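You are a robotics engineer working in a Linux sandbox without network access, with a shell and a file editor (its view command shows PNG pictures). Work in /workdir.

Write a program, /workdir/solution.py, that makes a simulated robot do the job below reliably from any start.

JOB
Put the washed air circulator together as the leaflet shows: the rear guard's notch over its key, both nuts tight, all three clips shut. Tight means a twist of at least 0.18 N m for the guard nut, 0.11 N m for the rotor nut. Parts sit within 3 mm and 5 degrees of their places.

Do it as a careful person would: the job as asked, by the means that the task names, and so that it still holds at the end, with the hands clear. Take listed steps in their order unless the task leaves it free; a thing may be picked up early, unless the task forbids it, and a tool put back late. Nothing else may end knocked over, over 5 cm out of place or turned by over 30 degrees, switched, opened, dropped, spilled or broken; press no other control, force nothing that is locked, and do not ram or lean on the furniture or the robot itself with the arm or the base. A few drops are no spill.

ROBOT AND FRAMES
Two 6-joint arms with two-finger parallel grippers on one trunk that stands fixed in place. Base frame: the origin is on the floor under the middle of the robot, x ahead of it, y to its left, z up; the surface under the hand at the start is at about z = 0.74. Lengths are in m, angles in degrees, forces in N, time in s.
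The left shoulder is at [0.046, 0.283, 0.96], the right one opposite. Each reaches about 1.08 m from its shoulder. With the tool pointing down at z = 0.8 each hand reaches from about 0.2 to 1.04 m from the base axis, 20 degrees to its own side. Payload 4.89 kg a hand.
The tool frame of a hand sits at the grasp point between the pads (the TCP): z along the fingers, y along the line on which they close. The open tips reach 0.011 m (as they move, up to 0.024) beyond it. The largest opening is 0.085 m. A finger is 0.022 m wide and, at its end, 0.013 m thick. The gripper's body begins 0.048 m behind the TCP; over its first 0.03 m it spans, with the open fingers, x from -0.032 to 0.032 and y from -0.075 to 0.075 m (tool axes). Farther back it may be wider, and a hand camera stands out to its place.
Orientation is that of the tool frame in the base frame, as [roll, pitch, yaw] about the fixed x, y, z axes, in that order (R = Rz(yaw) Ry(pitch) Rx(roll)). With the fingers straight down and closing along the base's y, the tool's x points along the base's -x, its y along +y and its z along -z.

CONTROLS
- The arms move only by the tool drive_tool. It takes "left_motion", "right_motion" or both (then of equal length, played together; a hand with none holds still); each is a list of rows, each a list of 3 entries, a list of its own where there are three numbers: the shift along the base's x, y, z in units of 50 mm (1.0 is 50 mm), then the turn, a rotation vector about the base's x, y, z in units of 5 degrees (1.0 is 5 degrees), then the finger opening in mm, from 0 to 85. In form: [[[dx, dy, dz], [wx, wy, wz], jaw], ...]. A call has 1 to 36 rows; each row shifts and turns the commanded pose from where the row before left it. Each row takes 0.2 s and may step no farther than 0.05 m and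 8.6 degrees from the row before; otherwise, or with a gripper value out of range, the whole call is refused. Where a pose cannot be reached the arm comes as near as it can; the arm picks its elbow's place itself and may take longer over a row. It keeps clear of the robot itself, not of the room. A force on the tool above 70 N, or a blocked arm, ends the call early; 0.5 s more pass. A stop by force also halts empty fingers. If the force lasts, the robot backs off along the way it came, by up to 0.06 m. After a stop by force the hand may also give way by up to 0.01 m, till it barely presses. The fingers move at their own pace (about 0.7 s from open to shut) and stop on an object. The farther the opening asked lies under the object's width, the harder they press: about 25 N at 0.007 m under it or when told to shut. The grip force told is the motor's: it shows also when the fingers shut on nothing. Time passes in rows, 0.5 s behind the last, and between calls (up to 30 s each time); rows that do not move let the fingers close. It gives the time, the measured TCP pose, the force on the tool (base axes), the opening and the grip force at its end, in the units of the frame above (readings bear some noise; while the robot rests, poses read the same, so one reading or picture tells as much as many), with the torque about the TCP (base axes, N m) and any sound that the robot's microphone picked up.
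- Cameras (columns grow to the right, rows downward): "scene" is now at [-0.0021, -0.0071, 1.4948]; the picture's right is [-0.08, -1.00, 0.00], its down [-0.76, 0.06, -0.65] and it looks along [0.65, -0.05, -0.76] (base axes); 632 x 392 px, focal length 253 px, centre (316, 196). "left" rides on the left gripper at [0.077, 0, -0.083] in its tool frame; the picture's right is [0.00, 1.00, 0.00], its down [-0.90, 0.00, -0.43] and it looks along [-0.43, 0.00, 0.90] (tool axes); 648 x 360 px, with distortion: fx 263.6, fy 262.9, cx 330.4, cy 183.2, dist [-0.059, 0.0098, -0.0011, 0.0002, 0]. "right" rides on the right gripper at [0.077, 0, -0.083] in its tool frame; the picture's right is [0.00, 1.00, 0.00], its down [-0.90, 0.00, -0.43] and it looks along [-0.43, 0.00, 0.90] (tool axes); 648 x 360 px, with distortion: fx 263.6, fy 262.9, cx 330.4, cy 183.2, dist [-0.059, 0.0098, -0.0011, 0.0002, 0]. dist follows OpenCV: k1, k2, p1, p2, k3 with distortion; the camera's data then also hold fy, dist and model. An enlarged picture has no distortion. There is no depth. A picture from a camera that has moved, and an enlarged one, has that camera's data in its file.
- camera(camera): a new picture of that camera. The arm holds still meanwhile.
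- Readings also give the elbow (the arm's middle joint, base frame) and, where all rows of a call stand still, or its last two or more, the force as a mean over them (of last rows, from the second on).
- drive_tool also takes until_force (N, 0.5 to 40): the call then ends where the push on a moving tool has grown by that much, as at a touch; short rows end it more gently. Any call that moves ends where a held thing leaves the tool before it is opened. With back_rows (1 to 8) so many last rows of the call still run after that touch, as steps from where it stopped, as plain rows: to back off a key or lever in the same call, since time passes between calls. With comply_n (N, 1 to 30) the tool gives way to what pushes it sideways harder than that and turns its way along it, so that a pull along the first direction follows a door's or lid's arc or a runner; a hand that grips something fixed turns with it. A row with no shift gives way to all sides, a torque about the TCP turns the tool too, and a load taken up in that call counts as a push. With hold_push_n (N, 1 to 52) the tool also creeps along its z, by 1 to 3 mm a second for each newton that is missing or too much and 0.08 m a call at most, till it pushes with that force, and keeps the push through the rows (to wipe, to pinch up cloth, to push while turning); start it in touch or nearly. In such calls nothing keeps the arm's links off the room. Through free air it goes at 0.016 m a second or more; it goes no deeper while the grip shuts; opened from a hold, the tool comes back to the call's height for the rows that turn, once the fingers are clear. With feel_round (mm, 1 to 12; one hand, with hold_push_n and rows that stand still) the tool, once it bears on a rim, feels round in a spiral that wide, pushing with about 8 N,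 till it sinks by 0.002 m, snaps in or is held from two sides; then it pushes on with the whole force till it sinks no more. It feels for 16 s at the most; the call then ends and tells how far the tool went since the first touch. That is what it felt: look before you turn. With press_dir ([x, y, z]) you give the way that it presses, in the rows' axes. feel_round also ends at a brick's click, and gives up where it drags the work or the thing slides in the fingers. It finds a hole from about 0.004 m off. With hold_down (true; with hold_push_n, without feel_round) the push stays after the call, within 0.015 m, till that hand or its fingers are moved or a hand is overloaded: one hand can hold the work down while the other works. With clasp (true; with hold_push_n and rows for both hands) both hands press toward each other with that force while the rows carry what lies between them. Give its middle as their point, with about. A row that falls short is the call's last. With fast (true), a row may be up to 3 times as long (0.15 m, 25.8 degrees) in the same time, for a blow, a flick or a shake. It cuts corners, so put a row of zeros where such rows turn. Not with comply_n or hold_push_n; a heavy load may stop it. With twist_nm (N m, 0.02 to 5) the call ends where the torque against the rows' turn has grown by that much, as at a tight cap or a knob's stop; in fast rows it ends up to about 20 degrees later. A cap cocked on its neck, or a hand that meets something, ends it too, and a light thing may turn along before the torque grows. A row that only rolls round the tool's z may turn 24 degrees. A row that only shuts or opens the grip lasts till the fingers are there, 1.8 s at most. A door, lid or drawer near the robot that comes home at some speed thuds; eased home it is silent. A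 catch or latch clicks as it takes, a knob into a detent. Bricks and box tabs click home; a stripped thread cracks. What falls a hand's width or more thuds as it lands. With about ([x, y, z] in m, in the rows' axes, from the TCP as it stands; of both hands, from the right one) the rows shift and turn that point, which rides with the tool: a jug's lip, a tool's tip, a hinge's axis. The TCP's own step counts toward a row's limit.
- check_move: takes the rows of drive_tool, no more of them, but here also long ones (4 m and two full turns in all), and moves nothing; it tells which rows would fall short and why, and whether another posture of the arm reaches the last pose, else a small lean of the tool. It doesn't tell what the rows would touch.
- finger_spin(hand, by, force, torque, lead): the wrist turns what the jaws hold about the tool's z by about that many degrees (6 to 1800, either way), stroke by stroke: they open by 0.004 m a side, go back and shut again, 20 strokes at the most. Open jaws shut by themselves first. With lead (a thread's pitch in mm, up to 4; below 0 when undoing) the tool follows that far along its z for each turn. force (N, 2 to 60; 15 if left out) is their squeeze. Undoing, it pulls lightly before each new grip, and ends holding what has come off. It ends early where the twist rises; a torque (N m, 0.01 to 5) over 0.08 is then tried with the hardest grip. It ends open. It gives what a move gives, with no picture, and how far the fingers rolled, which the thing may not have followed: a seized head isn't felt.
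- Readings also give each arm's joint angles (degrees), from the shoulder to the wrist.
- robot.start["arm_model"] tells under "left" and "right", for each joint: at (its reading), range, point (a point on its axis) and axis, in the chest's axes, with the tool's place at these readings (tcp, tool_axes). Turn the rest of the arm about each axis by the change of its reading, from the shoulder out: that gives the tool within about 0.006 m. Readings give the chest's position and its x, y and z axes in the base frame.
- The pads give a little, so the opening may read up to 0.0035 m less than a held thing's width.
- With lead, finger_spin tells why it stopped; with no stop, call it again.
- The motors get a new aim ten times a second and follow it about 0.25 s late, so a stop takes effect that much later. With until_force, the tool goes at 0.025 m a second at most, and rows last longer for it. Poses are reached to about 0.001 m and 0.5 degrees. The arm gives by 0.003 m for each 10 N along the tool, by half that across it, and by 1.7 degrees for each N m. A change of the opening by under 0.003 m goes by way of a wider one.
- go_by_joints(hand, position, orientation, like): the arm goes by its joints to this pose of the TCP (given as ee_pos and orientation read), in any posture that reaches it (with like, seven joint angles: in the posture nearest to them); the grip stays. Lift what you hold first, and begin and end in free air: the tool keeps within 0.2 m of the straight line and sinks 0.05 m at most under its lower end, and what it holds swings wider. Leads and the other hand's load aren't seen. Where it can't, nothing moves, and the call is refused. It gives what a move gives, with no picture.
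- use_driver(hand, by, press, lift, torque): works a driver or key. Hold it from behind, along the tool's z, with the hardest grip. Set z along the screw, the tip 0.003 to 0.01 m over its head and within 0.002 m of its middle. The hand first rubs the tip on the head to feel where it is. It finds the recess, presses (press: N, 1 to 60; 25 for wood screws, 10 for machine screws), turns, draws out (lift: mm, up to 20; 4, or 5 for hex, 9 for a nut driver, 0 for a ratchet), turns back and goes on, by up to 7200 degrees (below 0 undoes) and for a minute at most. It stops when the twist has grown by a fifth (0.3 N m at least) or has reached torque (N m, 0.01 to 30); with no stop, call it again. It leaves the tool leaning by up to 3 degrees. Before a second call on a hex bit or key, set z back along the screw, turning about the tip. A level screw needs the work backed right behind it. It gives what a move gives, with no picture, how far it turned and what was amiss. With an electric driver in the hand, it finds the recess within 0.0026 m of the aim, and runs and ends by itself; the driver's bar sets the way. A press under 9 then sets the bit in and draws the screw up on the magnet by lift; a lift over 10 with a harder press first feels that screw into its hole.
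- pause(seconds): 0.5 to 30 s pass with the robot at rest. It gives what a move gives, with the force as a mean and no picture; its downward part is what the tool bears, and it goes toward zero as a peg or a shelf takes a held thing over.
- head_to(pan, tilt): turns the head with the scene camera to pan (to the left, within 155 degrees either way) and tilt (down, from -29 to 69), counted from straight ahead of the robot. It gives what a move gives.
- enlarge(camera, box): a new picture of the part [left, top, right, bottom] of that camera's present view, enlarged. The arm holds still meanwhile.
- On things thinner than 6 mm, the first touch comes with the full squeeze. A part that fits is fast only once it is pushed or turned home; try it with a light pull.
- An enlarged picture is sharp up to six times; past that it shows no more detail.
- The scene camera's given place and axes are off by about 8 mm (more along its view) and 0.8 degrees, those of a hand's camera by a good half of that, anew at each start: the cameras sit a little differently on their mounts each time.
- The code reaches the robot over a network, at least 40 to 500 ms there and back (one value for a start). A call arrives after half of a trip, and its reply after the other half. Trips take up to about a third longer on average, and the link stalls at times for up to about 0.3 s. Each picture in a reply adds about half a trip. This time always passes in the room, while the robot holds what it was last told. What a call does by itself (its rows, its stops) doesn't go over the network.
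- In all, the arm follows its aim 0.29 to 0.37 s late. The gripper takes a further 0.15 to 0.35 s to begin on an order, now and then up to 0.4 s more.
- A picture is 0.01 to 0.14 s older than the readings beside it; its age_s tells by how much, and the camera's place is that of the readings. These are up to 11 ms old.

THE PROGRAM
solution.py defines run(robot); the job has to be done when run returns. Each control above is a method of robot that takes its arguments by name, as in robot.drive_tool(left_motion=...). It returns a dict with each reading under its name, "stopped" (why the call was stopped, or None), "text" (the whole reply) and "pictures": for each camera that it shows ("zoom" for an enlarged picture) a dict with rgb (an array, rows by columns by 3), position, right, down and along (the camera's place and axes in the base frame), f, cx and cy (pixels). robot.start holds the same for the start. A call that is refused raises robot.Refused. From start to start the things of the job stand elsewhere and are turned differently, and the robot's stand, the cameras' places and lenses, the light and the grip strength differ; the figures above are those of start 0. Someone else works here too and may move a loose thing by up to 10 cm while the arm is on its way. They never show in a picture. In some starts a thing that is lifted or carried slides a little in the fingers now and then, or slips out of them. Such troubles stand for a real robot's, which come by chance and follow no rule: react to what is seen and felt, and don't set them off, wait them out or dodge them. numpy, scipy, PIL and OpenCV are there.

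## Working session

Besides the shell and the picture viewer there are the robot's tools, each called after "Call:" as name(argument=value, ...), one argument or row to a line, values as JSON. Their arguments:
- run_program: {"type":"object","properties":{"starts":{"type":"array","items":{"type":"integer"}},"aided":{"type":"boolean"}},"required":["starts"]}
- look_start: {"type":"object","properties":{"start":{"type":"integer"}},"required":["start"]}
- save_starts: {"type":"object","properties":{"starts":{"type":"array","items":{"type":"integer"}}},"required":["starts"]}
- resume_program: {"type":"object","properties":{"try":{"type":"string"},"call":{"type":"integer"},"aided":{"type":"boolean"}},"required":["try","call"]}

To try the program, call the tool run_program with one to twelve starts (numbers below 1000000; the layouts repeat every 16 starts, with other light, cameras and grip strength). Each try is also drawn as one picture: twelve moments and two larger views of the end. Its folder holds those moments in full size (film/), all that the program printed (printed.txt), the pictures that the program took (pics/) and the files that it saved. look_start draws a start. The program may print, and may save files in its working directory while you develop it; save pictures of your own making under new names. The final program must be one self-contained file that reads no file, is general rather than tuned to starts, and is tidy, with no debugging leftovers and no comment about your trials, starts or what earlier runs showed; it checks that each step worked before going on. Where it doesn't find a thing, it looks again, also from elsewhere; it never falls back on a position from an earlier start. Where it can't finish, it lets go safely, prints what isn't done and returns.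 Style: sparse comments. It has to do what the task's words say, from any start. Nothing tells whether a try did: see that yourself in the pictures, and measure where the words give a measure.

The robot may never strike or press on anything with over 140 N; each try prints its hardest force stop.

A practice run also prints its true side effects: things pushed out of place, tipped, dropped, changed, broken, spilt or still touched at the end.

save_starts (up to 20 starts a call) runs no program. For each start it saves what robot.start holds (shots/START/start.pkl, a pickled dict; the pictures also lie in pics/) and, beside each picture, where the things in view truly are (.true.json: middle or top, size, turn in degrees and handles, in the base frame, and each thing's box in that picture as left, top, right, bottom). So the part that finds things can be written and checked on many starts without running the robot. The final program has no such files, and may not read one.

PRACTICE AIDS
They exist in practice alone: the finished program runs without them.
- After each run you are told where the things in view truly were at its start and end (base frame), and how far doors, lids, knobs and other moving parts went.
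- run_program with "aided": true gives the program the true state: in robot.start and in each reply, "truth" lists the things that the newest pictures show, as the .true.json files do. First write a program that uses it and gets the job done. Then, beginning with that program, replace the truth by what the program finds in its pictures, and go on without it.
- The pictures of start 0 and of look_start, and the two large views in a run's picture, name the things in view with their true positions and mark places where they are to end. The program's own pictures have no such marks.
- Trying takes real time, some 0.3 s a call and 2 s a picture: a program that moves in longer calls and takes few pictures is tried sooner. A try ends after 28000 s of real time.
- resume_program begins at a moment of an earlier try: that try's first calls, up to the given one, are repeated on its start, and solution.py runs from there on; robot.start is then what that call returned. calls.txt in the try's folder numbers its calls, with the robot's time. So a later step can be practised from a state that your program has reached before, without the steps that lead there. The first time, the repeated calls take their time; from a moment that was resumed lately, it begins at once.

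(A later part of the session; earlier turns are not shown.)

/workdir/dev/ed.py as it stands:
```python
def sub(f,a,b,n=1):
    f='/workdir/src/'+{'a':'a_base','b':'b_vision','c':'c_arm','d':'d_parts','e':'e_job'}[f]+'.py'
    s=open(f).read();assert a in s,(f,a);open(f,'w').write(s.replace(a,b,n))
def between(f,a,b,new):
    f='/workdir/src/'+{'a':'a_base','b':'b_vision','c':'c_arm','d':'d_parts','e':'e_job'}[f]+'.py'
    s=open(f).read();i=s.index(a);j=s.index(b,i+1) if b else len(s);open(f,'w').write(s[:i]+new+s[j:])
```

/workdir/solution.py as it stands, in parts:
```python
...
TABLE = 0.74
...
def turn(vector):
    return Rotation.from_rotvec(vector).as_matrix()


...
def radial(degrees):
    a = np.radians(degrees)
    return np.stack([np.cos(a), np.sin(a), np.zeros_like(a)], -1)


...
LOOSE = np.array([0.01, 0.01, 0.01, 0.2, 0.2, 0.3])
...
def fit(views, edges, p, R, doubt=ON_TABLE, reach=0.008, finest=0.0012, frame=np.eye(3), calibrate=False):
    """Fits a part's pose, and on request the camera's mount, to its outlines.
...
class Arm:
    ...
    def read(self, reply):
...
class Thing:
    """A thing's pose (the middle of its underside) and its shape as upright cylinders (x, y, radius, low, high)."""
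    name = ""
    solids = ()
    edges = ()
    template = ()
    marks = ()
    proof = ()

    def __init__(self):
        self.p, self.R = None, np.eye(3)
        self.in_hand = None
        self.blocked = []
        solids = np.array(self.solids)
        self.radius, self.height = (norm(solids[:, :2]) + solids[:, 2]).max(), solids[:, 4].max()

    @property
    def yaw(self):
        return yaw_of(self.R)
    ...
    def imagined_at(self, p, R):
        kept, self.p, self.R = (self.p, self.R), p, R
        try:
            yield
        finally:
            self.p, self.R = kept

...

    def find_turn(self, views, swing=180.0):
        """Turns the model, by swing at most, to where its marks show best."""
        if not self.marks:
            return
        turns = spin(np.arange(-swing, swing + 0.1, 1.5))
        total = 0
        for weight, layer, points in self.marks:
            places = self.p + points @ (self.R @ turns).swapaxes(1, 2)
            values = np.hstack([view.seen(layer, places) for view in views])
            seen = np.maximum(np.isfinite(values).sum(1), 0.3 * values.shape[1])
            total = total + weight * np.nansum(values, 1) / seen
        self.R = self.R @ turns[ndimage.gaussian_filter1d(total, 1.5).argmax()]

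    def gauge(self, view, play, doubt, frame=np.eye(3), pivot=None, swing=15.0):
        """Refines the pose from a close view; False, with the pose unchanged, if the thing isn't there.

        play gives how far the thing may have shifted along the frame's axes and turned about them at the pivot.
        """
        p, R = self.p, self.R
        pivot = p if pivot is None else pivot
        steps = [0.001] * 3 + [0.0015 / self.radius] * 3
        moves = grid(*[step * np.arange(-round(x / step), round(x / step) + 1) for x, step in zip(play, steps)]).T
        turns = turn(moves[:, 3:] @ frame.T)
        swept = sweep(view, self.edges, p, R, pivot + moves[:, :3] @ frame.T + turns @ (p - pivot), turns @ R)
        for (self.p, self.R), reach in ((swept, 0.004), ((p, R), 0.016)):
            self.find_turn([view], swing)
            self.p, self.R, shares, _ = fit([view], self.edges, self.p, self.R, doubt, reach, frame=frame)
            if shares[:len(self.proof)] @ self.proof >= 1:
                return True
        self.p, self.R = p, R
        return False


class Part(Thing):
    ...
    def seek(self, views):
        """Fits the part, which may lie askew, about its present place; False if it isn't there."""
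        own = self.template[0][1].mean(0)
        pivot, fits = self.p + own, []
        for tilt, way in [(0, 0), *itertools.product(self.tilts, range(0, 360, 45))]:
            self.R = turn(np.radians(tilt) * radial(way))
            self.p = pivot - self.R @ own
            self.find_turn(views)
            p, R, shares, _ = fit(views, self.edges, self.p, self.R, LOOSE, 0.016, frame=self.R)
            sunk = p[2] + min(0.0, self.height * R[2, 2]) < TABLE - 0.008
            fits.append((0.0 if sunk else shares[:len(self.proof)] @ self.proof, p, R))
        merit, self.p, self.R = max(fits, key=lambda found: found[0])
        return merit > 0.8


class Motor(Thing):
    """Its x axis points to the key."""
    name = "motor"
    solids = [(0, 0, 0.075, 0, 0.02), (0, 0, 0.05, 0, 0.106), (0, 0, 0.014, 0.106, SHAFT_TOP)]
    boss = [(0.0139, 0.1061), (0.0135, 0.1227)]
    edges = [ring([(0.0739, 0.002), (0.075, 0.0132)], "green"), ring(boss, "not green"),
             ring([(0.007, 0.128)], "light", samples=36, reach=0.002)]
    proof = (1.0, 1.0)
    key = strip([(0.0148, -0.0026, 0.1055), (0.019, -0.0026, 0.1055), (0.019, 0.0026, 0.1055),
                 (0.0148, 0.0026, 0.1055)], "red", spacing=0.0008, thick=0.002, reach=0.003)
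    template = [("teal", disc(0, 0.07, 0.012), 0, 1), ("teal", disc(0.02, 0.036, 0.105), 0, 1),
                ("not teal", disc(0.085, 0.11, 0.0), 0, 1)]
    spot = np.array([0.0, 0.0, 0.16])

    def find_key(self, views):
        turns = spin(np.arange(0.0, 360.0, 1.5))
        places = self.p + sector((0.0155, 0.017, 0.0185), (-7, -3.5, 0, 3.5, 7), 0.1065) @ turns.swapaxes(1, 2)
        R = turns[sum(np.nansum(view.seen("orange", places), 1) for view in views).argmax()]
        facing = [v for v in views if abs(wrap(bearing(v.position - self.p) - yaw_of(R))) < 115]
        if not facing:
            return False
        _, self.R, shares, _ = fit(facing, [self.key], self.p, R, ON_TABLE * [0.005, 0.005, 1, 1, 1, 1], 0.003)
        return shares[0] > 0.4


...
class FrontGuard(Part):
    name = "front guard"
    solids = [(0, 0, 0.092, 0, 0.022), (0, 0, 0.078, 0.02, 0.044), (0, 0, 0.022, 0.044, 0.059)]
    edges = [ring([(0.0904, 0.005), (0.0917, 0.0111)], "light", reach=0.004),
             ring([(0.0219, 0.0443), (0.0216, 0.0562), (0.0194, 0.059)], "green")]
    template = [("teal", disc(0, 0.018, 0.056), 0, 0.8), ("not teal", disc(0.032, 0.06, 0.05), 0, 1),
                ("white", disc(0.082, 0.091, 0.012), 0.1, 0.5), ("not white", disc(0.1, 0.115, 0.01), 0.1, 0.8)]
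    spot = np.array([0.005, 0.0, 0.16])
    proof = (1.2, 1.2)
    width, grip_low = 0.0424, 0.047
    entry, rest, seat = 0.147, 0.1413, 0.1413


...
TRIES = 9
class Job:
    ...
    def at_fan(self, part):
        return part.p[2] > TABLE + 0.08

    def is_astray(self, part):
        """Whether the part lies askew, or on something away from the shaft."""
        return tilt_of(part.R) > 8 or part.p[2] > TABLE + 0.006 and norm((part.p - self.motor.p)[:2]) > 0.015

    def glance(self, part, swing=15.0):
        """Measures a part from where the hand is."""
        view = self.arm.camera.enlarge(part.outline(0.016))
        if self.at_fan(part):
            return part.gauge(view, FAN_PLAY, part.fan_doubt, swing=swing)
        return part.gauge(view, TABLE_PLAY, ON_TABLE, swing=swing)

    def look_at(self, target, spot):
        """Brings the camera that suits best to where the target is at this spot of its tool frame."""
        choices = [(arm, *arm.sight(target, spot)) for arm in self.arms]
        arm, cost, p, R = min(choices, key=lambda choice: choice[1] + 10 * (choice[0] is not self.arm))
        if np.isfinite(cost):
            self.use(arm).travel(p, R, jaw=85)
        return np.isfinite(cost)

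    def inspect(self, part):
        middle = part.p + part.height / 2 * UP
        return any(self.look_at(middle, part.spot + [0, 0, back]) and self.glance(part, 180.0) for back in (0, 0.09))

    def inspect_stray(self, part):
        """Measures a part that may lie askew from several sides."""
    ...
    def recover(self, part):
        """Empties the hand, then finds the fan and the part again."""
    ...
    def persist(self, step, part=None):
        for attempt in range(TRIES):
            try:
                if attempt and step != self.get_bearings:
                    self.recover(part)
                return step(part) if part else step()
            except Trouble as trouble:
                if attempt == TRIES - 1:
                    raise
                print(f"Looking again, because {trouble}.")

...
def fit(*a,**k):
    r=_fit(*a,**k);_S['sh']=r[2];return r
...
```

```bash
cd /workdir && sed -n 275,345p src/e_job.py; cat dev/spy.py; cat build.py
```

```text
        dislike = part.grips()[2]
        dislike = np.where(upright & (dislike > 0), np.inf, dislike)
        axes = self.grip_poses(part, part.p, part.R)[1]
        shunned = sum(4 * np.maximum(35 - angle_between(axes, R), 0) for R in part.blocked)
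        choices = []
        for arm in self.arms:
            cost = costs(arm, part.p, part.R) + shunned + (costs(arm, *target).min(1) + dislike)[:, None]
            choices.append((cost.min() + 5 * (arm is not self.arm), arm, np.unravel_index(cost.argmin(), cost.shape)))
        return min(choices, key=lambda choice: choice[0])

    def approach(self, part, target, upright=False):
        """Brings the open fingers round the part, after a look from just above it."""
        for _ in range(3):
            cost, arm, index = self.plan_grip(part, target, upright)
            if not np.isfinite(cost):
                raise Trouble(f"the {part.name} is out of reach")
            planned, R = (pose[index] for pose in self.grip_poses(part, part.p, part.R))
            self.use(arm).travel(planned - STAND_OFF * R[:, 2], R, jaw=part.jaw)
            if not self.glance(part):
                raise Trouble(f"the {part.name} is not where it was")
            p, R = (pose[index] for pose in self.grip_poses(part, part.p, part.R))
            if norm(p - planned) < 0.004:
                break
        arm.move(p - 0.045 * R[:, 2], R)
        if not arm.move(p, R, step=0.004, until_force=3) and norm(arm.p - p) > 0.003:
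            part.blocked.append(R)
            raise Trouble(f"the hand met something at the {part.name}")
        return arm

    def pick(self, part, target):
        arm = self.approach(part, target)
        arm.grip(0)
        if abs(arm.gap - part.width) > 0.004:
            raise Trouble(f"the fingers did not close on the {part.name}")
        arm.take(part)
        if not self.at_fan(part) and not self.is_astray(part):
            part.home = part.p
        if not (self.hover() if self.at_fan(part) else arm.lift(0.03)):
            raise Trouble(f"the {part.name} did not lift")
        self.check_hold()

    def hover(self):
        """Takes the load straight up off the fan."""
        arm = self.arm
        rise = max(TABLE + HOVER - arm.load.outline(0.0)[:, 2].min(), 0.005)
        return arm.move(arm.p + rise * UP, step=0.005, until_force=8)

    def retreat(self):
        arm = self.arm
        arm.move(arm.p - STAND_OFF * arm.R[:, 2], step=0.02)

    def let_go(self):
        arm = self.arm
        jaw = arm.load.jaw
        arm.leave()
        arm.grip(jaw)
        self.retreat()

    def easiest_turn(self, p, R, touching, change=0.0):
        """The turn of the load about its axis that suits the arm best, if possible so far from the present one."""
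        arm, part = self.arm, self.arm.load
        axes = R @ spin(np.arange(0.0, 360.0, 5.0))
        q, R = arm.holding(p, axes)
        swing = angle_between(R, arm.R)
        cost = self.grip_cost(arm, q, R, part.jaw, touching) + 0.3 * arm.cost(q + 0.03 * UP, R, 0, touching=touching)
        return axes[(cost + 0.03 * swing + 0.5 * np.maximum(change - swing, 0)).argmin()]

    def set_down(self, place, R):
        """Sets the load down on the table; at a new place it lets go only after a touch."""
        arm, part = self.arm, self.arm.load
        R = self.easiest_turn(place, R, [part])


# ======== development spy
import pickle as _pk, time as _tm, traceback as _tb, base64 as _b64
_LOG=open('log.txt','w');_S=dict(n=0,clock=0,T={},k=0)
_NM={'motor':'circulator motor','rear guard':'rear wire guard','front guard':'front wire guard'}
np.set_printoptions(precision=1,suppress=True,linewidth=200)
def _log(*a):print(f"{_S['n']:4d} {_S['clock']:6.1f}",*a,file=_LOG,flush=True)
class _Robot:
    def __init__(s,r):
        s._r=r;s.start=r.start;s.Refused=r.Refused
    def __getattr__(s,name):
        f=getattr(s._r,name)
        def g(**k):
            _S['n']+=1;r=f(**k);_S['clock']=r.get('clock',_S['clock'])
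            if name in('camera','enlarge'):_S['T']={t['name']:t for t in r.get('truth',[])}
            if 'out of reach' in r['text']:_log('!! TROUBLE short',[l for l in r['text'].split('\n') if 'out of reach' in l])
            if r.get('stopped') or r.get('heard') or name=='finger_spin' or 'feel_round' in k:
                h=k.get('hand') or ('left' if 'left_motion' in k else 'right')
                _log('     >',name,{a:b for a,b in k.items() if 'motion' not in a},str(r.get('stopped'))[:170],{a:b for a,b in r.items() if not a.startswith(('left','right','chest','head','text','pict','truth','clock','stopped'))},'z',r[h+'_ee_pos'][2],'gap',r[h+'_finger_gap'],'F',r[h+'_force'])
            return r
        return g
def _vs(t):
    d=_S['T'].get(_NM.get(t.name,t.name))
    if not d or t.p is None:return ''
    c=t.p+t.R@np.array([-.0095*(t.name=='rear guard'),0,{'motor':.0845,'rear guard':.021}.get(t.name,t.height/2)])
    e=(c-d['centre'])*1e3
    if t.name=='rotor':e=e[2:]
    y=f" dyaw {wrap(t.yaw-d['yaw']+90):.1f}" if t.name in('motor','rear guard') else ''
    return f"| err {e} truetilt {d.get('tilt')}{y}"
def _ti(s,m):Exception.__init__(s,m);_log('!! TROUBLE',m)
Trouble.__init__=_ti
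_fit=fit
def fit(*a,**k):
    r=_fit(*a,**k);_S['sh']=r[2];return r
_gauge=Thing.gauge
_feel=Arm.feel
def _fl(a):
    r=_feel(a);_log('     feel',r);return r
Arm.feel=_fl
def _g(self,view,*a,**k):
    p0,R0=self.p,self.R;t0=_tm.process_time();ok=_gauge(self,view,*a,**k)
    _log('   gauge',self.name,'HELD' if self.in_hand else '','ok' if ok else 'FAIL',(_S['sh']*100).astype(int),'p',(self.p-[0,0,TABLE])*1e3,'moved',(self.p-p0)*1e3,f'tilt {tilt_of(self.R):.1f}',_vs(self),f'{_tm.process_time()-t0:.1f}s')
    _pk.dump(dict(n=_S['n'],name=self.name,p0=p0,R0=R0,p=self.p,R=self.R,a=a,k=k,ok=ok,fix=view.camera.fix,grey=view.camera.grey,held=bool(self.in_hand),T=_S['T'],
        view={k:v for k,v in view.__dict__.items() if k not in('camera','layers','rgb')},open=np.packbits(view.layer('open')>.5)),open('gauges.pkl','ab'))
    return ok
Thing.gauge=_g
def _wrap(name):
    f=getattr(Job,name)
    def g(self,*a,**k):
        _log(name,*[getattr(x,'name',x) for x in a if isinstance(x,(Thing,Arm,int,float,bool))])
        r=f(self,*a,**k)
        if name=='plan_grip':
            R=self.grip_poses(a[0],a[0].p,a[0].R)[1][r[2]];_log('   -> plan',r[1].name,f'lean {tilt_of(-R):.0f} cost {r[0]:.0f}')
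        elif name=='calibrate':_log('   -> fix',a[0].camera.fix*1e3,_vs(self.motor))
        elif name in('candidates','stray_places'):_log('   ->',*[(p-[0,0,TABLE])*1e3 for p in r])
        elif name=='free_place':_log('   -> place',r[0]*1e3)
        elif isinstance(r,(bool,np.bool_)):_log('   ->',name,r)
        return r
    setattr(Job,name,g)
for _n in _WRAP:_wrap(_n)
def _state(job):
    return dict(things=[{k:v for k,v in t.__dict__.items()} for t in job.room.things],fan=[job.room.things.index(t) for t in job.fan],
        cams=[{k:(v if k!='first' else dict(v,rgb=None)) for k,v in a.camera.__dict__.items() if k!='arm'} for a in job.arms],arm=job.arms.index(job.arm),jaws=[a.jaw for a in job.arms],
        model=job.robot.start['arm_model'],n=_S['n'])
_steps=Job.steps
def _st(job):
    S=_steps(job);first=0
    if _RESUME:
        D=_pk.loads(_b64.b64decode(_RESUME));first=D['i'];_S['n']=D['n']
        for t,d in zip(job.room.things,D['things']):t.__dict__.update(d)
        job.fan=[job.room.things[i] for i in D['fan']];job.arm=job.arms[D['arm']]
        for a,d,j in zip(job.arms,D['cams'],D['jaws']):a.camera.__dict__.update(d);a.camera.first['rgb']=np.zeros((360,648,3),np.uint8);a.jaw=j
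    job._S=S
    return S[first:_LAST]
_persist=Job.persist
def _ps(job,step,part=None):
    i=[k for k,x in enumerate(job._S) if x[1]==step and x[2] is part][0]
    _log('=====',i,job._S[i][0])
    if i==1 or i>4:
        job.arm.drive(job.arm.still(1));_pk.dump(dict(_state(job),i=i),open(f'state{i}.pkl','wb'))
    _persist(job,step,part)
Job.persist=_ps
_sk=Part.seek
def _s2(s,v):
    p=s.p;t=_tm.process_time();r=_sk(s,v);_log('   seek',s.name,len(v),r,(p-[0,0,TABLE])*1e3,'->',(s.p-[0,0,TABLE])*1e3,f'tilt {tilt_of(s.R):.1f}',s.R[:,2]*100,_vs(s),f'{_tm.process_time()-t:.1f}s');return r
Part.seek=_s2
_pl=Job.place
def _p2(job,part):
    global TRIES
    if not _DROPS:return _pl(job,part)
    TRIES=9+len(_DROPS)
    r,a=_DROPS.pop(0);arm=job.arm;seat,R=job.seat_pose(part);R=R if part is job.rear else job.easiest_turn(seat,R,job.fan)
    _log('#### DROP',r,a);arm.travel(*arm.holding(job.motor.p+HOVER*UP+r/1e3*radial(a),R))
    arm.grip(part.jaw+8);arm.drive(arm.still(3));arm.grip(0);raise Trouble('dropped on purpose')
Job.place=_p2
_cs=RearGuard.clip_swing
def _h(s,v,a):
    r=_cs(s,v,a);h=s.p+s.R@spin(a)@CLIP_HINGE
    t=[x['now'] for k,x in _S['T'].items() if 'clip' in k and norm(x['pivot']-h)<.02]
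    if len(v)>1 or (t and abs(t[0]-r)>20):_log('     swing',a,len(v),'views',r,'true',t)
    return r
RearGuard.clip_swing=_h
_lf=Arm.lift
def _l2(a,rise):
    p=a.p;r=_lf(a,rise);c=a.clearance(a.p,a.R)
    if c<.012 or norm((a.p-p)[:2])>.005:_log('     lift',(a.p-p)*1e3,f'room {c*1e3:.1f}')
    return r
Arm.lift=_l2
_gr=Arm.grip
def _g2(a,j):
    _gr(a,j)
    if j<20:_log(f'     grip {j} gap {a.gap*1e3:.1f}')
Arm.grip=_g2
_rt=Arm.route
def _r(a,p,R):
    t=_tm.process_time();w=_rt(a,p,R);t=_tm.process_time()-t
    if t>1:_log(f'     route {len(w)} {t:.1f}s')
    return w
Arm.route=_r
_ll=Leaflet.locate
def _l(s,v):
    r=_ll(s,v);d=_S['T'].get('leaflet')
    _log('     leaflet',r,s.p*1e3 if r else '',((s.p+.0965*s.R[:,1]-d['centre'])[:2]*1e3,round(wrap(s.yaw-d['yaw']),1)) if d and r else '');return r
Leaflet.locate=_l
Job.steps=_st
_run=run
def run(robot):
    r=_Robot(robot)
    if _RESUME:
        D=_pk.loads(_b64.b64decode(_RESUME));r.start=dict(robot.start,arm_model=D['model'],pictures={n:dict(c['first'],rgb=np.zeros((360,648,3),np.uint8)) for n,c in zip(('left','right'),D['cams'])})
    try:_run(r)
    except Exception:
        _log(_tb.format_exc());print(_tb.format_exc()[-600:])
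    _log('END')
import sys,glob,base64,re,pickle
src='\n\n'.join(open(f).read().rstrip('\n')+'\n' for f in sorted(glob.glob('src/[a-z]_*.py')))
if len(sys.argv)>1:
    res=None;drops=[];last=None
    for a in sys.argv[2:]:
        if a.endswith('.pkl'):res=base64.b64encode(open(a,'rb').read()).decode();print('resume call',pickle.load(open(a,'rb'))['n'])
        elif '@' in a:drops.append(tuple(map(float,a.split('@'))))
        else:last=int(a)
    names=[n for n in re.findall(r'    def (\w+)\(self',src[src.index('class Job'):]) if n not in('__init__','use','at_fan','watcher','grip_poses','grip_cost','seat_pose','steps','clip_path','glance','circle','outlooks','shift_fan','retreat','easiest_turn','gauge_fan','check_hold','persist','mark','centre_fan','look_at','effort','inspect_fan','make_room','approach','pick','place','check_fan','let_go','mount','ease_on','tighten','shut_clips','inspect','hover','view_clips','clip_swing','is_astray') and not n.startswith('_')]
    src+=f'\n_RESUME={res!r};_LAST={last};_DROPS={drops};_WRAP={names!r}\n'+open('dev/spy.py').read()
open('solution.py','w').write(src)
compile(src,'solution.py','exec')
```

```bash
cd /workdir && cat src/c_arm.py
```

```text
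# ---------------------------------------------------------------- arms

def finger_balls(gap):
    tip, half = fingertip(gap), gap / 2
    balls = [(x, half + 0.0065, tip - z, 0.007) for x in (-0.005, 0.005) for z in (0.007, 0.018, 0.03)]
    balls += [(0.0, half + 0.014, tip - 0.045, 0.016), (0.0, half / 2 + 0.025, tip - 0.06, 0.018),
              (0.0, 0.067, -0.038, 0.012)]
    return np.array(balls + [(x, -y, z, r) for x, y, z, r in balls])


HAND_BALLS = np.array(
    [(x, y, -0.066, 0.02) for x in (-0.014, 0.014) for y in (-0.055, -0.025, 0.0, 0.025, 0.055)]
    + [(0.0, 0.0, -z, 0.043) for z in (0.1, 0.135, 0.17, 0.21, 0.26)]
    + [(x, y, z, 0.027) for x in (-0.022, 0.022) for y in (-0.024, 0.024) for z in (-0.1, -0.13)]
    + [(-0.034, 0.0, -0.095, 0.028), (0.082, 0.0, -0.094, 0.03), (0.055, 0.0, -0.125, 0.025)])


class Arm:
    """One arm: readings, reach, clearance and guarded moves."""

    def __init__(self, robot, name, room):
        self.robot, self.name, self.room = robot, name, room
        self.side = 1 if name == "left" else -1
        start = robot.start
        self.base = np.add(start["chest position"], start["arm_model"][name]["point"][0])
        self.rest = np.array([self.base[0] + 0.36, self.base[1], TABLE + 0.44])
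        self.load = None
        self.read(start)
        self.aim = self.p, self.R
        self.jaw = min(85.0, 1000 * self.gap)
        self.camera = Camera(self, start["pictures"][name])

    def read(self, reply):
        self.p = np.array(reply[self.name + "_ee_pos"], float)
        self.R = Rotation.from_euler("xyz", reply[self.name + "_orientation"], degrees=True).as_matrix()
        self.gap = reply[self.name + "_finger_gap"]
        self.force = np.array(reply.get(self.name + "_mean force", reply[self.name + "_force"]), float)
        self.stopped = reply["stopped"] or ("it fell short" if "out of reach" in reply["text"] else None)
        if self.load:
            p, R = self.load.in_hand
            self.load.p, self.load.R = self.p + self.R @ p, self.R @ R
        return reply

    def take(self, part):
        """From here on the part's pose follows the hand."""
        self.load = part
        part.in_hand = self.R.T @ (part.p - self.p), self.R.T @ part.R

    def leave(self):
        self.load.in_hand = None
        self.load = None

    def holding(self, p, R):
        """The tool's pose that gives the load this pose."""
        own_p, own_R = self.load.in_hand
        axes = R @ own_R.T
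        return p - axes @ own_p, axes

    def heading(self, point):
        d = point - self.base
        return bearing(d) + self.side * np.degrees(np.arcsin(np.clip(0.1333 / norm(d[..., :2]), -1, 1)))

    def posture(self, p, R):
        """Spare reach, wrist roll, and balls (centres, radii) round the forearm and wrist."""
        z = R[..., 2]
        wrist = p - 0.242 * z
        heading = self.heading(wrist)
        ahead, out = radial(heading), self.side * radial(heading + 90.0)
        link = unit(np.cross(z, out * self.side))
        knuckle = wrist - 0.0997 * link
        end = knuckle + 0.1333 * out
        span = end - self.base
        length = norm(span)
        rise = np.arctan2(span[..., 2], dot(span, ahead))
        rise = rise + np.arccos(np.clip((length ** 2 + 0.425 ** 2 - 0.392 ** 2) / (0.85 * length), -1, 1))
        elbow = self.base + 0.425 * (ahead * np.cos(rise)[..., None] + UP * np.sin(rise)[..., None])
        roll = np.degrees(np.arctan2(dot(np.cross(link, R[..., 0]), z), -dot(link, R[..., 0])))
        balls = [end + (elbow - end) * t for t in np.linspace(0, 0.9, 7)]
        balls += [end + 0.025 * out, end - 0.06 * out, knuckle - 0.025 * link, knuckle + 0.04 * link]
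        off_trunk, off_other = knuckle[..., 0] - 0.19, norm((wrist - self.rest * [1, -1, 1])[..., :2]) - 0.24
        spare = np.min([0.817 - length, length - 0.2, off_trunk, off_other], 0)
        return spare, roll, np.stack(balls, -2), np.full(len(balls), 0.048)

    def clearance(self, p, R, gap=None, touching=(), with_load=True):
        """Least distance to the room. Fingers and load may touch the table and the things named."""
        _, _, centres, radii = self.posture(p, R)

        def placed(balls):
            return p[..., None, :] + np.einsum("...ij,nj->...ni", R, balls[:, :3])

        skip = [self.load] if self.load else []
        least = self.room.clearance(np.concatenate([centres, placed(HAND_BALLS)], -2),
                                    np.r_[radii, HAND_BALLS[:, 3]], skip)
        front = finger_balls(self.gap if gap is None else gap)
        if self.load and with_load:
            front = np.vstack([front, self.load.balls_in_hand()])
        near = self.room.clearance(placed(front), front[:, 3], skip + list(touching), table=not touching)
        return np.minimum(least, near)

    def cost(self, p, R, need=0.004, **kwargs):
        """How awkward these poses are; infinite where out of reach or too near to something."""
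        spare, roll, _, _ = self.posture(p, R)
        room = self.clearance(p, R, **kwargs)
        cost = 1500 * np.maximum(0.03 - spare, 0) + 800 * np.maximum(0.025 - room, 0)
        cost = cost + 0.02 * abs(roll) + 0.5 * np.maximum(abs(roll) - 150, 0)
        return np.where((spare > 0.004) & (abs(roll) < 168) & (room > need), cost, np.inf)

    def _angles(self, p, R):
        """Lean as a rotation vector, and yaw unwrapped to suit the wrist's roll."""
        lean = tipping(-R[:, 2])
        yaw = bearing(-(turn(-lean) @ R)[:, 0])
        about = self.heading(p - 0.242 * R[:, 2]) + self.posture(p, R)[1]
        return lean, about + wrap(yaw - about)

    def line(self, start, goal, step=0.04, ease=False):
        (p0, R0), (p1, R1) = start, goal
        (lean0, yaw0), (lean1, yaw1) = self._angles(p0, R0), self._angles(p1, R1)
        swing = abs(yaw1 - yaw0) + np.degrees(norm(lean1 - lean0))
        rows = max(norm(p1 - p0) / step, swing / 8.0, 1e-3)
        n = int(np.ceil(rows * (1.3 if ease and rows > 1 else 1.0)))
        t = np.arange(1, n + 1) / n
        if ease:
            t = t - 0.28 * np.sin(2 * np.pi * t) / (2 * np.pi)
        axes = turn(lean0 + np.outer(t, lean1 - lean0)) @ spin(yaw0 + t * (yaw1 - yaw0)) @ TOOL_DOWN
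        return p0 + np.outer(t, p1 - p0), axes

    def _rows(self, points, axes):
        shifts = np.diff(np.vstack([self.aim[0], points]), axis=0) / 0.05
        before = np.concatenate([self.aim[1][None], axes[:-1]])
        turns = Rotation.from_matrix(axes @ before.transpose(0, 2, 1)).as_rotvec(degrees=True) / 5
        return [[s.tolist(), w.tolist(), self.jaw] for s, w in zip(shifts, turns)]

    def still(self, rows):
        return [[[0, 0, 0], [0, 0, 0], self.jaw]] * rows

    def drive(self, rows, **options):
        for i in range(0, len(rows), 36):
            self.read(self.robot.drive_tool(**{self.name + "_motion": rows[i:i + 36]}, **options))
            if self.stopped:
                self.aim = self.p, self.R
                break
        return not self.stopped

    def follow(self, points, axes, settle=0, **options):
        """Rows count from the commanded pose, about which the measured one scatters."""
        done = self.drive(self._rows(points, axes) + self.still(settle), **options)
        trust = 0.15 if done and norm(self.p - points[-1]) < 0.007 and angle_between(self.R, axes[-1]) < 3 else 1.0
        off = Rotation.from_matrix(self.R @ axes[-1].T).as_rotvec()
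        self.aim = points[-1] + trust * (self.p - points[-1]), turn(trust * off) @ axes[-1]
        return done

    def move(self, p, R=None, step=0.03, settle=0, **options):
        """Straight move; False if something stopped it."""
        goal = (np.array(p, float), self.aim[1] if R is None else R)
        return self.follow(*self.line(self.aim, goal, step, not options), settle, **options)

    def feel_in(self):
        self.drive(self.still(3), hold_push_n=6, feel_round=3, press_dir=[0, 0, -1])
        self.aim = self.p, self.R

    def spin(self, **options):
        """True if the twist rose to the torque asked for."""
        self.read(self.robot.finger_spin(hand=self.name, **options))
        self.aim = self.p, self.R
        return "rose to the torque" in (self.stopped or "")

    def holds(self):
        return self.gap > self.load.width - 0.004

    def feel(self):
        self.drive(self.still(5))
        return self.force

    def grip(self, jaw):
        self.jaw = float(jaw)
        self.drive(self.still(1))

    def _raised(self, p, R, height):
        via = np.array([p[0], p[1], max(p[2], height)])
        while self.posture(via, R)[0] < 0.01 and norm(via - self.base) > 0.4:
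            via = via - 0.005 * radial(bearing(via - self.base))
        return via if via[2] > p[2] else p, R

    def _advance(self, start, goal, need):
        """The last clear pose within reach on the straight way from start; the goal itself if all is clear."""
        points, axes = self.line(start, goal, 0.012)
        spare, roll, _, _ = self.posture(points, axes)
        least = min(0.002, self.posture(*self.aim)[0] - 0.001)
        good = np.cumprod((spare > least) & (abs(roll) < 173) & (self.clearance(points, axes) >= need(points))).sum()
        return goal if good == len(points) else (points[good - 1], axes[good - 1]) if good else start

    def _is_clear(self, way, need):
        return all(self._advance(a, b, need) is b for a, b in zip(way, way[1:]))

    def _plain_ways(self, start, goal):
        yield [start, goal]
        for back in (0.0, 0.08):
            ends = [(p - back * R[:, 2], R) for p, R in (start, goal)]
            for height in np.arange(TABLE + 0.1, TABLE + 0.52, 0.04):
                way = [start, ends[0], *(self._raised(*end, height) for end in ends), ends[1], goal]
                yield [start] + [b for a, b in zip(way, way[1:]) if b is goal or norm(b[0] - a[0]) > 1e-6]

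    def _winding_ways(self, start, goal, need):
        """Ways through two random trees that grow from both ends."""
        random = np.random.default_rng(0)
        trees = [[start]], [[goal]]
        for i in range(240):
            tree = trees[i % 2]
            branch = tree[random.integers(len(tree))]
            aim = branch[-1][0] + random.normal(0.04 * UP, 0.06), turn(random.normal(0, 0.15, 3)) @ branch[0][1]
            tip = self._advance(branch[-1], aim, need)
            if norm(tip[0] - branch[-1][0]) > 0.01:
                tree.append(branch + [tip])
                other = max(trees[1 - i % 2], key=lambda b: 2 * b[-1][0][2] - norm(b[-1][0] - tip[0]))
                if self._is_clear([tip, other[-1]], need):
                    way = tree[-1] + other[::-1]
                    yield self._shortened(way[::-1] if i % 2 else way, need)

    def _shortened(self, way, need):
        if len(way) < 3:
            return way
        far = next((k for k in range(len(way) - 1, 1, -1) if self._is_clear([way[0], way[k]], need)), 1)
        return way[:1] + self._shortened(way[far:], need)

    def route(self, p, R):
        """Poses along a way to this pose that keeps clear of the room, the more so the farther from its ends."""
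        start, goal = self.aim, (p, R)
        if self.posture(p, R)[0] < 0:
            raise Trouble(f"the {self.name} arm does not reach so far")
        ends = [(end[0], self.clearance(*end) - 0.002) for end in (start, goal)]
        for margin in (0.022, 0.014, 0.008):
            def need(points, margin=margin):
                near = [room + 12 * margin * np.maximum(norm(points - end) - 0.012, 0) for end, room in ends]
                return np.minimum(margin, np.minimum(*near))

            for way in itertools.chain(self._plain_ways(start, goal), self._winding_ways(start, goal, need)):
                if self._is_clear(way, need):
                    return way
        raise Trouble(f"there is no clear way for the {self.name} arm")

    def travel(self, p, R, jaw=None, settle=1):
        if jaw is not None:
            self.jaw = float(jaw)
        way, legs = self.route(np.array(p, float), R), []
        for leg in zip(way, way[1:]):
            room = self.clearance(*self.line(*leg, 0.012)).min()
            legs.append(self.line(*leg, np.clip(room, 0.012, 0.025 if self.load else 0.045), True))
        if not self.follow(*map(np.concatenate, zip(*legs)), settle):
            raise Trouble(f"the {self.name} arm was stopped: {self.stopped}")

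    def lift(self, rise):
        """Raises the load off the table, slantwise where that keeps the hand clearer."""
        slant, way = grid((0, 0.25, 0.5, 0.75, 1), range(0, 360, 30))
        points = self.p + np.multiply.outer((0.25, 0.5, 0.75, 1), rise * (UP + slant[:, None] * radial(way)))
        axes = np.broadcast_to(self.R, points.shape + (3,))
        room = np.minimum(self.clearance(points, axes, touching=[self.load]), 0.015).mean(0)
        best = (room - 0.002 * slant - (self.posture(points[-1], axes[-1])[0] < 0.002)).argmax()
        return self.move(points[-1, best], step=0.012, settle=1)

    def park(self):
        if norm(self.p - self.rest) > 0.02:
            self.travel(self.rest, tool_axes(0.0), jaw=85, settle=0)

    def sight(self, target, spot, yaws=range(-180, 180, 30), leans=range(0, 56, 5), ways=(-60, -30, 0, 30, 60)):
        """Cheapest pose that brings the target to this spot of the tool frame, with its cost; a load stays level."""
        yaw, lean, toward = grid(yaws, leans, ways)
        heading = self.heading(target)
        R = tool_axes(heading + yaw, lean, heading + toward)
        if self.load:
            R = R @ TOOL_DOWN @ self.load.in_hand[1].T
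        p = target - R @ spot
        cost = self.cost(p, R, need=0.015) + lean + 0.01 * abs(toward) + 0.04 * angle_between(R, self.R)
        cost = cost + 25 * self.room.blockers(p + R @ self.camera.mount_p, target)
        best = cost.argmin()
        return cost[best], p[best], R[best]
```

```bash
cd /workdir && cat src/b_vision.py; cat sum.sh lg.sh dr.sh dev/ed.py
```

```text
# ---------------------------------------------------------------- cameras

def ramp(value, low, high):
    return np.clip((value - low) / (high - low), 0, 1)


def box_corners(xs, ys, zs):
    return grid(xs, ys, zs).T


def finger_hulls(gap):
    """Convex pieces of both fingers in the tool frame."""
    tip, h = fingertip(gap), gap / 2
    knuckle = box_corners((-0.014, 0.014), (h + 0.002, h + 0.024), (tip - 0.056, tip - 0.04))
    hulls = [box_corners((-0.0115, 0.0115), (h - 0.0005, h + 0.008), (tip - 0.04, tip + 0.0005)),
             box_corners((-0.008, 0.008), (h, h + 0.014), (tip - 0.045, tip - 0.003)),
             np.vstack([knuckle, box_corners((-0.02, 0.02), (0.008, 0.03), (-0.075,))]),
             box_corners((-0.008, 0.008), (h + 0.01, h + 0.04), (tip - 0.06, tip - 0.04)),
             box_corners((-0.012, 0.012), (0.045, 0.08), (-0.075, -0.04))]
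    return hulls + [hull * [1, -1, 1] for hull in hulls]


class Camera:
    """A hand's camera, with the correction of its mount and the colour in which it sees the table."""

    def __init__(self, arm, picture):
        self.arm, self.first = arm, picture
        self.fix = np.zeros(6)
        self.grey = None
        axes = Rotation.from_matrix(np.array([picture[k] for k in ("right", "down", "along")]).T).as_matrix()
        self.mount_p = arm.R.T @ (picture["position"] - arm.p)
        self.mount_R = arm.R.T @ axes

    def shoot(self):
        name = self.arm.name
        return View(self, self.arm.robot.camera(camera=name)["pictures"][name])

    def enlarge(self, points):
        """An enlarged picture that holds these points."""
        arm = self.arm
        axes = arm.R @ self.mount_R
        here = dict(self.first, position=arm.p + arm.R @ self.mount_p,
                    right=axes[:, 0], down=axes[:, 1], along=axes[:, 2])
        uv = View(self, here).project(points)
        size = np.array(self.first["rgb"].shape[1::-1])
        low = np.clip(uv.min(0), 0, size - 40)
        high = np.clip(uv.max(0), low + 40, size)
        box = [int(v) for v in (*low, *high)]
        return View(self, arm.robot.enlarge(camera=arm.name, box=box)["pictures"]["zoom"])


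class View:
    """One picture with the place it was taken from."""

    def __init__(self, camera, picture):
        self.camera, self.rgb, self.gap = camera, np.asarray(picture["rgb"]), camera.arm.gap
        self.axes = Rotation.from_matrix(np.array([picture[k] for k in ("right", "down", "along")]).T).as_matrix()
        self.position = np.array(picture["position"], float)
        self.tool_R = self.axes @ camera.mount_R.T
        self.tool_p = self.position - self.tool_R @ camera.mount_p
        self.focal = np.array([picture["f"], picture.get("fy", picture["f"])])
        self.centre = np.array([picture["cx"], picture["cy"]]) - 0.5
        self.dist = picture.get("dist")
        self.layers = {}

    def pose(self, fix=None):
        fix = self.camera.fix if fix is None else fix
        return self.position + self.axes @ fix[:3], self.axes @ turn(fix[3:])

    def project(self, points, fix=None):
        position, axes = self.pose(fix)
        q = (points - position) @ axes
        n = q[..., :2] / np.maximum(q[..., 2:], 0.005)
        if self.dist is not None:
            k1, k2, p1, p2, k3 = self.dist
            x, y = n[..., 0], n[..., 1]
            r = np.minimum(x * x + y * y, 3.0)
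            n = n * (1 + r * (k1 + r * (k2 + r * k3)))[..., None]
            n = n + (r < 3.0)[..., None] * np.stack([2 * p1 * x * y + p2 * (r + 2 * x * x),
                                                     p1 * (r + 2 * y * y) + 2 * p2 * x * y], -1)
        return self.centre + self.focal * n

    def covered(self, hulls):
        """Mask of the pixels that these convex bodies hide."""
        mask = np.zeros(self.rgb.shape[:2], np.uint8)
        position, axes = self.pose()
        for hull in hulls:
            ends = hull[:, None] + (hull[None] - hull[:, None]) * np.linspace(0, 0.5, 4)[:, None, None, None]
            points = ends.reshape(-1, 3) if len(hull) <= 16 else hull
            points = points[(points - position) @ axes[:, 2] > 0.01]
            if len(points) > 2:
                uv = np.clip(self.project(points), -5000, 5000).astype(np.int32)
                cv2.fillConvexPoly(mask, cv2.convexHull(uv), 1)
        return mask

    def hide(self, hulls):
        self.layers["open"] = self.layer("open") * (1 - self.covered(hulls))
        return self

    def layer(self, name):
        if name not in self.layers:
            self.layers[name] = self._layer(name).astype(np.float32)
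        return self.layers[name]

    def _layer(self, name):
        if name == "open":
            return 1 - self.covered([self.tool_p + h @ self.tool_R.T for h in finger_hulls(self.gap)])
        if name == "colour":
            grey = self.camera.grey
            return cv2.GaussianBlur(self.rgb.astype(np.float32), (0, 0), 0.6) / grey
        if name.startswith("not "):
            return 1 - self.layer(name[4:])
        red, green, blue = self.layer("colour").transpose(2, 0, 1)
        light = (red + green + blue) / 3
        if name == "light":
            return light
        if name == "shade":
            return np.log(light + 0.1) * -0.7
        if name == "green":
            return green - red
        if name == "red":
            return (red - blue) / (light + 0.3)
        if name == "cream":
            return 3 * np.minimum(self.layer("red"), 0.3 - self.layer("red")).clip(-0.1, 0.12) + 0.4 * light
        cool, warm = (green - red) / (light + 0.1), (red - blue) / (light + 0.1)
        if name == "teal":
            return ramp(cool, 0.12, 0.25)
        if name == "orange":
            return ramp(warm, 0.35, 0.55)
        if name == "white":
            return ramp(light, 1.08, 1.3) * ramp(warm, 0.45, 0.3) * ramp(cool, 0.25, 0.12)
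        if name == "dark":
            return ramp(light, 0.85, 0.55) * ramp(np.hypot(cool, warm), 0.25, 0.15)
        return ramp(np.hypot(cool, warm), 0.13, 0.07) * ramp(light, 0.45, 0.6) * ramp(light, 1.45, 1.25)

    def sample(self, image, uv):
        """Values at these pixels; NaN outside the picture."""
        if isinstance(image, str):
            image = self.layer(image)
        flat = uv.reshape(-1, 2)
        values = ndimage.map_coordinates(image, [flat[:, 1], flat[:, 0]], order=1, cval=np.nan)
        return values.reshape(uv.shape[:-1])

    def seen(self, name, points):
        """Values of a layer at these points; NaN where the fingers or the frame hide them."""
        uv = self.project(points)
        return np.where(self.sample("open", uv) > 0.99, self.sample(name, uv), np.nan)


# ---------------------------------------------------------------- searching the table

def disc(inner, outer, z):
    points = grid(*[np.arange(-outer, outer + 1e-6, max(outer / 40, 0.001))] * 2, [z]).T
    reach = norm(points[:, :2])
    return points[(reach >= inner) & (reach <= outer)]


class Chart:
    """What several views show together on level planes over the table."""

    def __init__(self, views, hidden=(), cell=0.004, level=TABLE, witnesses=1):
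        self.views, self.cell, self.level, self.witnesses = views, cell, level, witnesses
        xs, ys = np.arange(0.16, 1.44, cell), np.arange(-0.8, 0.8, cell)
        self.xy = np.stack(np.meshgrid(xs, ys, indexing="ij"), -1)
        self.open = [v.layer("open") * (1 - v.covered(hidden)) for v in views]
        self.planes, self.maps = {}, {}

    def plane(self, name, z):
        """The mean of a layer on the plane z above the level, and where some view sees that plane."""
        z = round(z, 3)
        if z not in self.maps:
            points = np.dstack([self.xy, np.full(self.xy.shape[:2], self.level + z)])
            uvs = [v.project(points).astype(np.float32) for v in self.views]
            weights = [cv2.remap(free, uv, None, cv2.INTER_LINEAR) for free, uv in zip(self.open, uvs)]
            self.maps[z] = uvs, weights
        if (name, z) not in self.planes:
            uvs, weights = self.maps[z]
            total = sum(w * cv2.remap(v.layer(name), uv, None, cv2.INTER_LINEAR)
                        for v, uv, w in zip(self.views, uvs, weights))
            cover = sum(weights)
            self.planes[name, z] = total / np.maximum(cover, self.witnesses), np.minimum(cover, 1)
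        return self.planes[name, z]

    def score(self, template, yaw=0.0):
        """For each place, how well the template's patches (layer, points, floor, full) show there."""
        score = 1.0
        for name, points, floor, full in template:
            cells = np.round((points @ spin(yaw).T)[:, :2] / self.cell).astype(int)
            half = abs(cells).max()
            kernel = np.zeros((2 * half + 1,) * 2, np.float32)
            np.add.at(kernel, tuple((cells + half).T), 1 / len(cells))
            value, cover = (cv2.filter2D(m, -1, kernel, borderType=cv2.BORDER_CONSTANT)
                            for m in self.plane(name, points[0, 2]))
            score = score * (floor + (1 - floor) * np.clip(value / np.maximum(cover, 0.5) / full, 0, 1))
        return score

    def peaks(self, score, count=3, apart=0.04):
        """The best places as (score, point)."""
        score, found = cv2.GaussianBlur(score, (0, 0), 1), []
        for _ in range(count):
            cell = np.unravel_index(score.argmax(), score.shape)
            near = norm(self.xy - self.xy[cell]) < apart
            top = near & (score >= 0.9 * score[cell])
            found.append((score[cell], np.append(self.xy[top].mean(0), self.level)))
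            score[near] = 0
        return found


# ---------------------------------------------------------------- fitting outlines

class Edge:
    """An outline of a part. Of each sample's alternatives the outermost shows; the layer falls across it."""

    def __init__(self, points, outward, layer, reach=1.0, weight=1.0, either_way=False):
        self.points, self.outward = points, outward
        self.along, self.round = np.cross(UP, outward), True
        self.layer, self.reach, self.weight, self.either_way = layer, reach, weight, either_way


def ring(profile, layer, inner=False, samples=72, **kwargs):
    out = radial(np.arange(samples) * 360.0 / samples)
    points = np.stack([r * out + z * UP for r, z in profile], 1)
    return Edge(points, -out if inner else out, layer, **kwargs)


def strip(corners, layer, turns=(0,), spacing=0.003, thick=0.0, **kwargs):
    """Straight edges through corners that run anticlockwise round the part, repeated at these turns."""
    corners, points, along = np.array(corners, float), [], []
    for a, b in zip(corners, corners[1:]):
        n = max(1, round(norm(b - a) / spacing))
        points.append(a + np.outer((np.arange(n) + 0.5) / n, b - a))
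        along.append(np.tile(unit(b - a), (n, 1)))
    points, along = (np.vstack([np.vstack(v) @ spin(t).T for t in turns]) for v in (points, along))
    edge = Edge(np.stack([points, points + thick * UP], 1), unit(np.cross(along, UP)), layer, **kwargs)
    edge.along, edge.round = along, False
    return edge


def silhouette(view, edge, p, R, fix=None):
    """The edge's samples as the view shows them: model points, pixels, normals and pixels per metre."""
    points = p + edge.points @ R.T
    uv = view.project(points, fix)
    along = unit(view.project(points[:, 0] + 1e-4 * edge.along @ R.T, fix) - uv[:, 0])
    normal = along[:, ::-1] * [1, -1]
    normal *= np.sign(dot(view.project(points[:, 0] + 1e-4 * edge.outward @ R.T, fix) - uv[:, 0], normal))[:, None]
    index = np.arange(len(uv)), dot(uv, normal[:, None]).argmax(1)
    scale = view.focal[0] / np.maximum((points[index] - view.position) @ view.axes[:, 2], 0.02)
    return edge.points[index], uv[index], normal, scale


def sweep(view, edges, p, R, places, axes, blur=0.0005):
    """Of these poses near (p, R), the one at which the outlines show best."""
    total = np.zeros(len(places))
    for edge in edges:
        own, _, normal, scale = silhouette(view, edge, p, R)
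        sigma = max(1.0, blur * np.median(scale))
        smooth = cv2.GaussianBlur(view.layer(edge.layer), (0, 0), sigma)
        smooth[cv2.erode(view.layer("open"), np.ones((5, 5))) < 1] = np.nan
        uv = view.project(places[:, None] + own @ axes.swapaxes(-1, -2))
        fall = view.sample(smooth, uv - sigma * normal) - view.sample(smooth, uv + sigma * normal)
        fall = np.nan_to_num(abs(fall) if edge.either_way else fall)
        total += edge.weight * np.tanh(fall / 0.12).sum(1)
    best = total.argmax()
    return places[best], axes[best]


def trace(view, edge, p, R, reach, fix=None):
    """Seeks the edge near its expected place: model points, found pixels, normals per metre, and found flags."""
    own, uv, normal, scale = silhouette(view, edge, p, R, fix)
    along = normal[:, ::-1] * [1, -1]
    span = max(2.5, min(reach, edge.reach) * np.median(scale))
    blur = max(1.0, span / 8)
    offsets = np.arange(-span - 2 * blur, span + 2 * blur, 0.5)
    line = uv[:, None] + normal[:, None] * offsets[:, None]
    values = sum(view.sample(edge.layer, line + s * along[:, None]) for s in (-1.5, 0, 1.5)) / 3
    values[~(view.sample("open", line) > 0.99)] = np.nan
    fall = -ndimage.gaussian_filter1d(values, 2 * blur, axis=1, order=1, truncate=2.0) * 5 * blur
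    visible = ~np.isnan(fall[:, len(offsets) // 2])
    fall = np.nan_to_num(abs(fall) if edge.either_way else fall, nan=9.0)
    peak = (fall[:, 1:-1] >= fall[:, :-2]) & (fall[:, 1:-1] >= fall[:, 2:]) & (fall[:, 1:-1] < 9)
    rank = np.where(peak & (abs(offsets[1:-1]) <= span), fall[:, 1:-1] * (1 - 0.4 * (offsets[1:-1] / span) ** 2), 0)
    i, j = np.arange(len(uv)), rank.argmax(1) + 1
    before, top, after = fall[i, j - 1], fall[i, j], fall[i, j + 1]
    shift = offsets[j] + 0.25 * (before - after) / np.minimum(before - 2 * top + after, -1e-9)
    found = rank.max(1) > 0.05
    return own[visible], (uv + normal * shift[:, None])[visible], (normal / scale[:, None])[visible], found[visible]


ON_TABLE = np.array([0.02, 0.02, 1e-5, 1e-4, 1e-4, 0.3])
LEVEL = np.array([0.01, 0.01, 0.01, 1e-4, 1e-4, 0.3])
LOOSE = np.array([0.01, 0.01, 0.01, 0.2, 0.2, 0.3])
MOUNT_DOUBT = np.array([0.004, 0.004, 0.006, 0.008, 0.008, 0.008])


def fit(views, edges, p, R, doubt=ON_TABLE, reach=0.008, finest=0.0012, frame=np.eye(3), calibrate=False):
    """Fits a part's pose, and on request the camera's mount, to its outlines.

    Returns the pose, the share of each edge that was found where expected, and the mount's correction.
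    """
    x = np.zeros(12)
    x[6:] = views[0].camera.fix
    spread = np.r_[doubt, MOUNT_DOUBT]
    free = np.arange(12 if calibrate else 6)

    def state(x, edge=None):
        turning = x[3:6] * [1, 1, not (edge and edge.round)]
        return p + frame @ x[:3], turn(frame @ turning) @ R, x[6:] if calibrate else None

    def miss_of(x, view, edge, own, uv, normal, _):
        q, A, fix = state(x, edge)
        return dot(view.project(q + own @ A.T, fix) - uv, normal)

    def misses(x, traces):
        return [miss_of(x, *traced) for traced in traces]

    for window in [w for w in (0.016, 0.008, 0.008, 0.004, 0.003, 0.002, 0.0012, 0.0012) if finest <= w <= reach]:
        traces = [(v, e, *trace(v, e, *state(x, e)[:2], window, state(x)[2])) for v in views for e in edges]
        weight = np.concatenate([e.weight * found * (1.0 if window <= e.reach else 0.1)
                                 for _, e, _, _, _, found in traces])
        for _ in range(4):
            miss = np.concatenate(misses(x, traces))
            slope = np.stack([(np.concatenate(misses(x + 1e-6 * np.eye(12)[k], traces)) - miss) / 1e-6
                              for k in free], 1)
            w = weight / (1 + (miss / (0.25 * window)) ** 2) / 0.001 ** 2
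            normal = slope.T @ (w[:, None] * slope) + np.diag(spread[free] ** -2.0)
            x[free] -= np.linalg.solve(normal, slope.T @ (w * miss) + x[free] / spread[free] ** 2)
    hits = [(t[1], t[5] & (abs(m) < 0.0007)) for t, m in zip(traces, misses(x, traces))]
    shares = [sum(h.sum() for f, h in hits if f is e) / max(sum(len(h) for f, h in hits if f is e), 12) for e in edges]
    return *state(x)[:2], np.array(shares), x[6:]
#!/bin/bash
# sum.sh runprefix : notable events
for d in runs/$1_*; do echo "## $d"; grep -E "TROUBLE|Traceback|Error|lower False|swing [0-9]|  lift|FAIL|heard|left the tool|route [0-9]+ [0-9]{2}" $d/log.txt | grep -vE "swing_clip|swing [0-9]+ 1 views|  lift|click|rotor nut HELD FAIL" | awk '!/click/||!/drive_tool \{\} None/' | ./fl.sh ${2:-140} | head -${3:-14}; done
#!/bin/bash
# lg.sh run from to
awk -v a=$2 -v b=$3 '$1>=a&&$1<=b' runs/$1/log.txt | grep -vE '^ *[0-9]+ +[0-9.]+ (plan_grip|lower|sits|candidates|spin_nut|find)( |$)' | sed 's/stopped in row/row/; s/(\(left\|right\) hand): the force on the tool changed by as much as was asked; the commanded pose now[a-z ]*/FORCE/; s/ [0-9.]*s$//; s/  */ /g; s/truetilt/tt/' | cut -c1-${4:-230}
#!/bin/bash
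grep -E "####|TROUBLE|seek|Traceback|Error|heard|bring_near|gauge $2|-> \[|swing_clip|END|lower F" runs/$1/log.txt | grep -vE "HELD ok|click" | sed 's/moved \[[^]]*\] //' | ./fl.sh ${4:-150} | head -${3:-70}
def sub(f,a,b,n=1):
    f='/workdir/src/'+{'a':'a_base','b':'b_vision','c':'c_arm','d':'d_parts','e':'e_job'}[f]+'.py'
    s=open(f).read();assert a in s,(f,a);open(f,'w').write(s.replace(a,b,n))
def between(f,a,b,new):
    f='/workdir/src/'+{'a':'a_base','b':'b_vision','c':'c_arm','d':'d_parts','e':'e_job'}[f]+'.py'
    s=open(f).read();i=s.index(a);j=s.index(b,i+1) if b else len(s);open(f,'w').write(s[:i]+new+s[j:])
```

```bash
cd /workdir && cp -r src src_v4 && python3 - <<'E'
exec(open('dev/ed.py').read())
sub('e','''        for attempt in range(TRIES):
            try:
                if attempt and step != self.get_bearings:
                    self.recover(part)
                return step(part) if part else step()
            except Trouble as trouble:
                if attempt == TRIES - 1:
                    raise
''','''        for attempt in itertools.count(1):
            try:
                if attempt > 1 and step != self.get_bearings:
                    self.recover(part)
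                return step(part) if part else step()
            except Trouble as trouble:
                if attempt >= TRIES:
                    raise
''')
sub('d','''    proof = ()

    def __init__''','''    proof = ()
    least_share = 0.0

    def __init__''')
sub('d','''    def find_turn(self, views, swing=180.0):''','''    def merit(self, shares):
        """How well the outlines that tell this thing from others were found; 1 is enough."""
        shares = shares[:len(self.proof)]
        return shares @ self.proof if shares.min() >= self.least_share else 0.0

    def find_turn(self, views, swing=180.0):''')
sub('d','''            if shares[:len(self.proof)] @ self.proof >= 1:''','''            if self.merit(shares) >= 1:''')
between('d','''        own = self.template[0][1].mean(0)''','''class Motor''','''        own = self.template[0][1].mean(0)
        pivot, fits = self.p + own, []
        for tilt, way in [(0, 0), *itertools.product(self.tilts, range(0, 360, 45))]:
            R = turn(np.radians(tilt) * radial(way))
            with self.imagined_at(pivot - R @ own, R):
                self.find_turn(views)
                p, R, shares, _ = fit(views, self.edges, self.p, self.R, LOOSE, 0.016, frame=self.R)
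            sunk = p[2] + min(0.0, self.height * R[2, 2]) < TABLE - 0.008
            fits.append((0.0 if sunk else self.merit(shares), p, R))
        merit, p, R = max(fits, key=lambda found: found[0])
        if merit > 0.8:
            self.p, self.R = p, R
        return merit > 0.8


''')
sub('d','''    proof = (1.2, 1.2)
''','''    proof, least_share = (1.2, 1.2), 0.2
''')
sub('e','''        return any(self.look_at(middle, part.spot + [0, 0, back]) and self.glance(part, 180.0) for back in (0, 0.09))
''','''        seen = any(self.look_at(middle, part.spot + [0, 0, back]) and self.glance(part, 180.0) for back in (0, 0.09))
        if seen and self.at_fan(part) and self.is_astray(part):
            return self.inspect_stray(part)
        return seen
''')
E
python3 build.py spy; python3 -m pyflakes solution.py 2>&1 | head; ls runs | tail -20
```

```text
python3.13: No module named pyflakes
036_start83
036_start84
036_start85
036_start86
036_start87
037_start86
038_start86
039_start102
039_start88
039_start89
039_start90
039_start91
039_start92
039_start93
039_start94
039_start95
040_start89
041_start89
042_start95
043_start92
```

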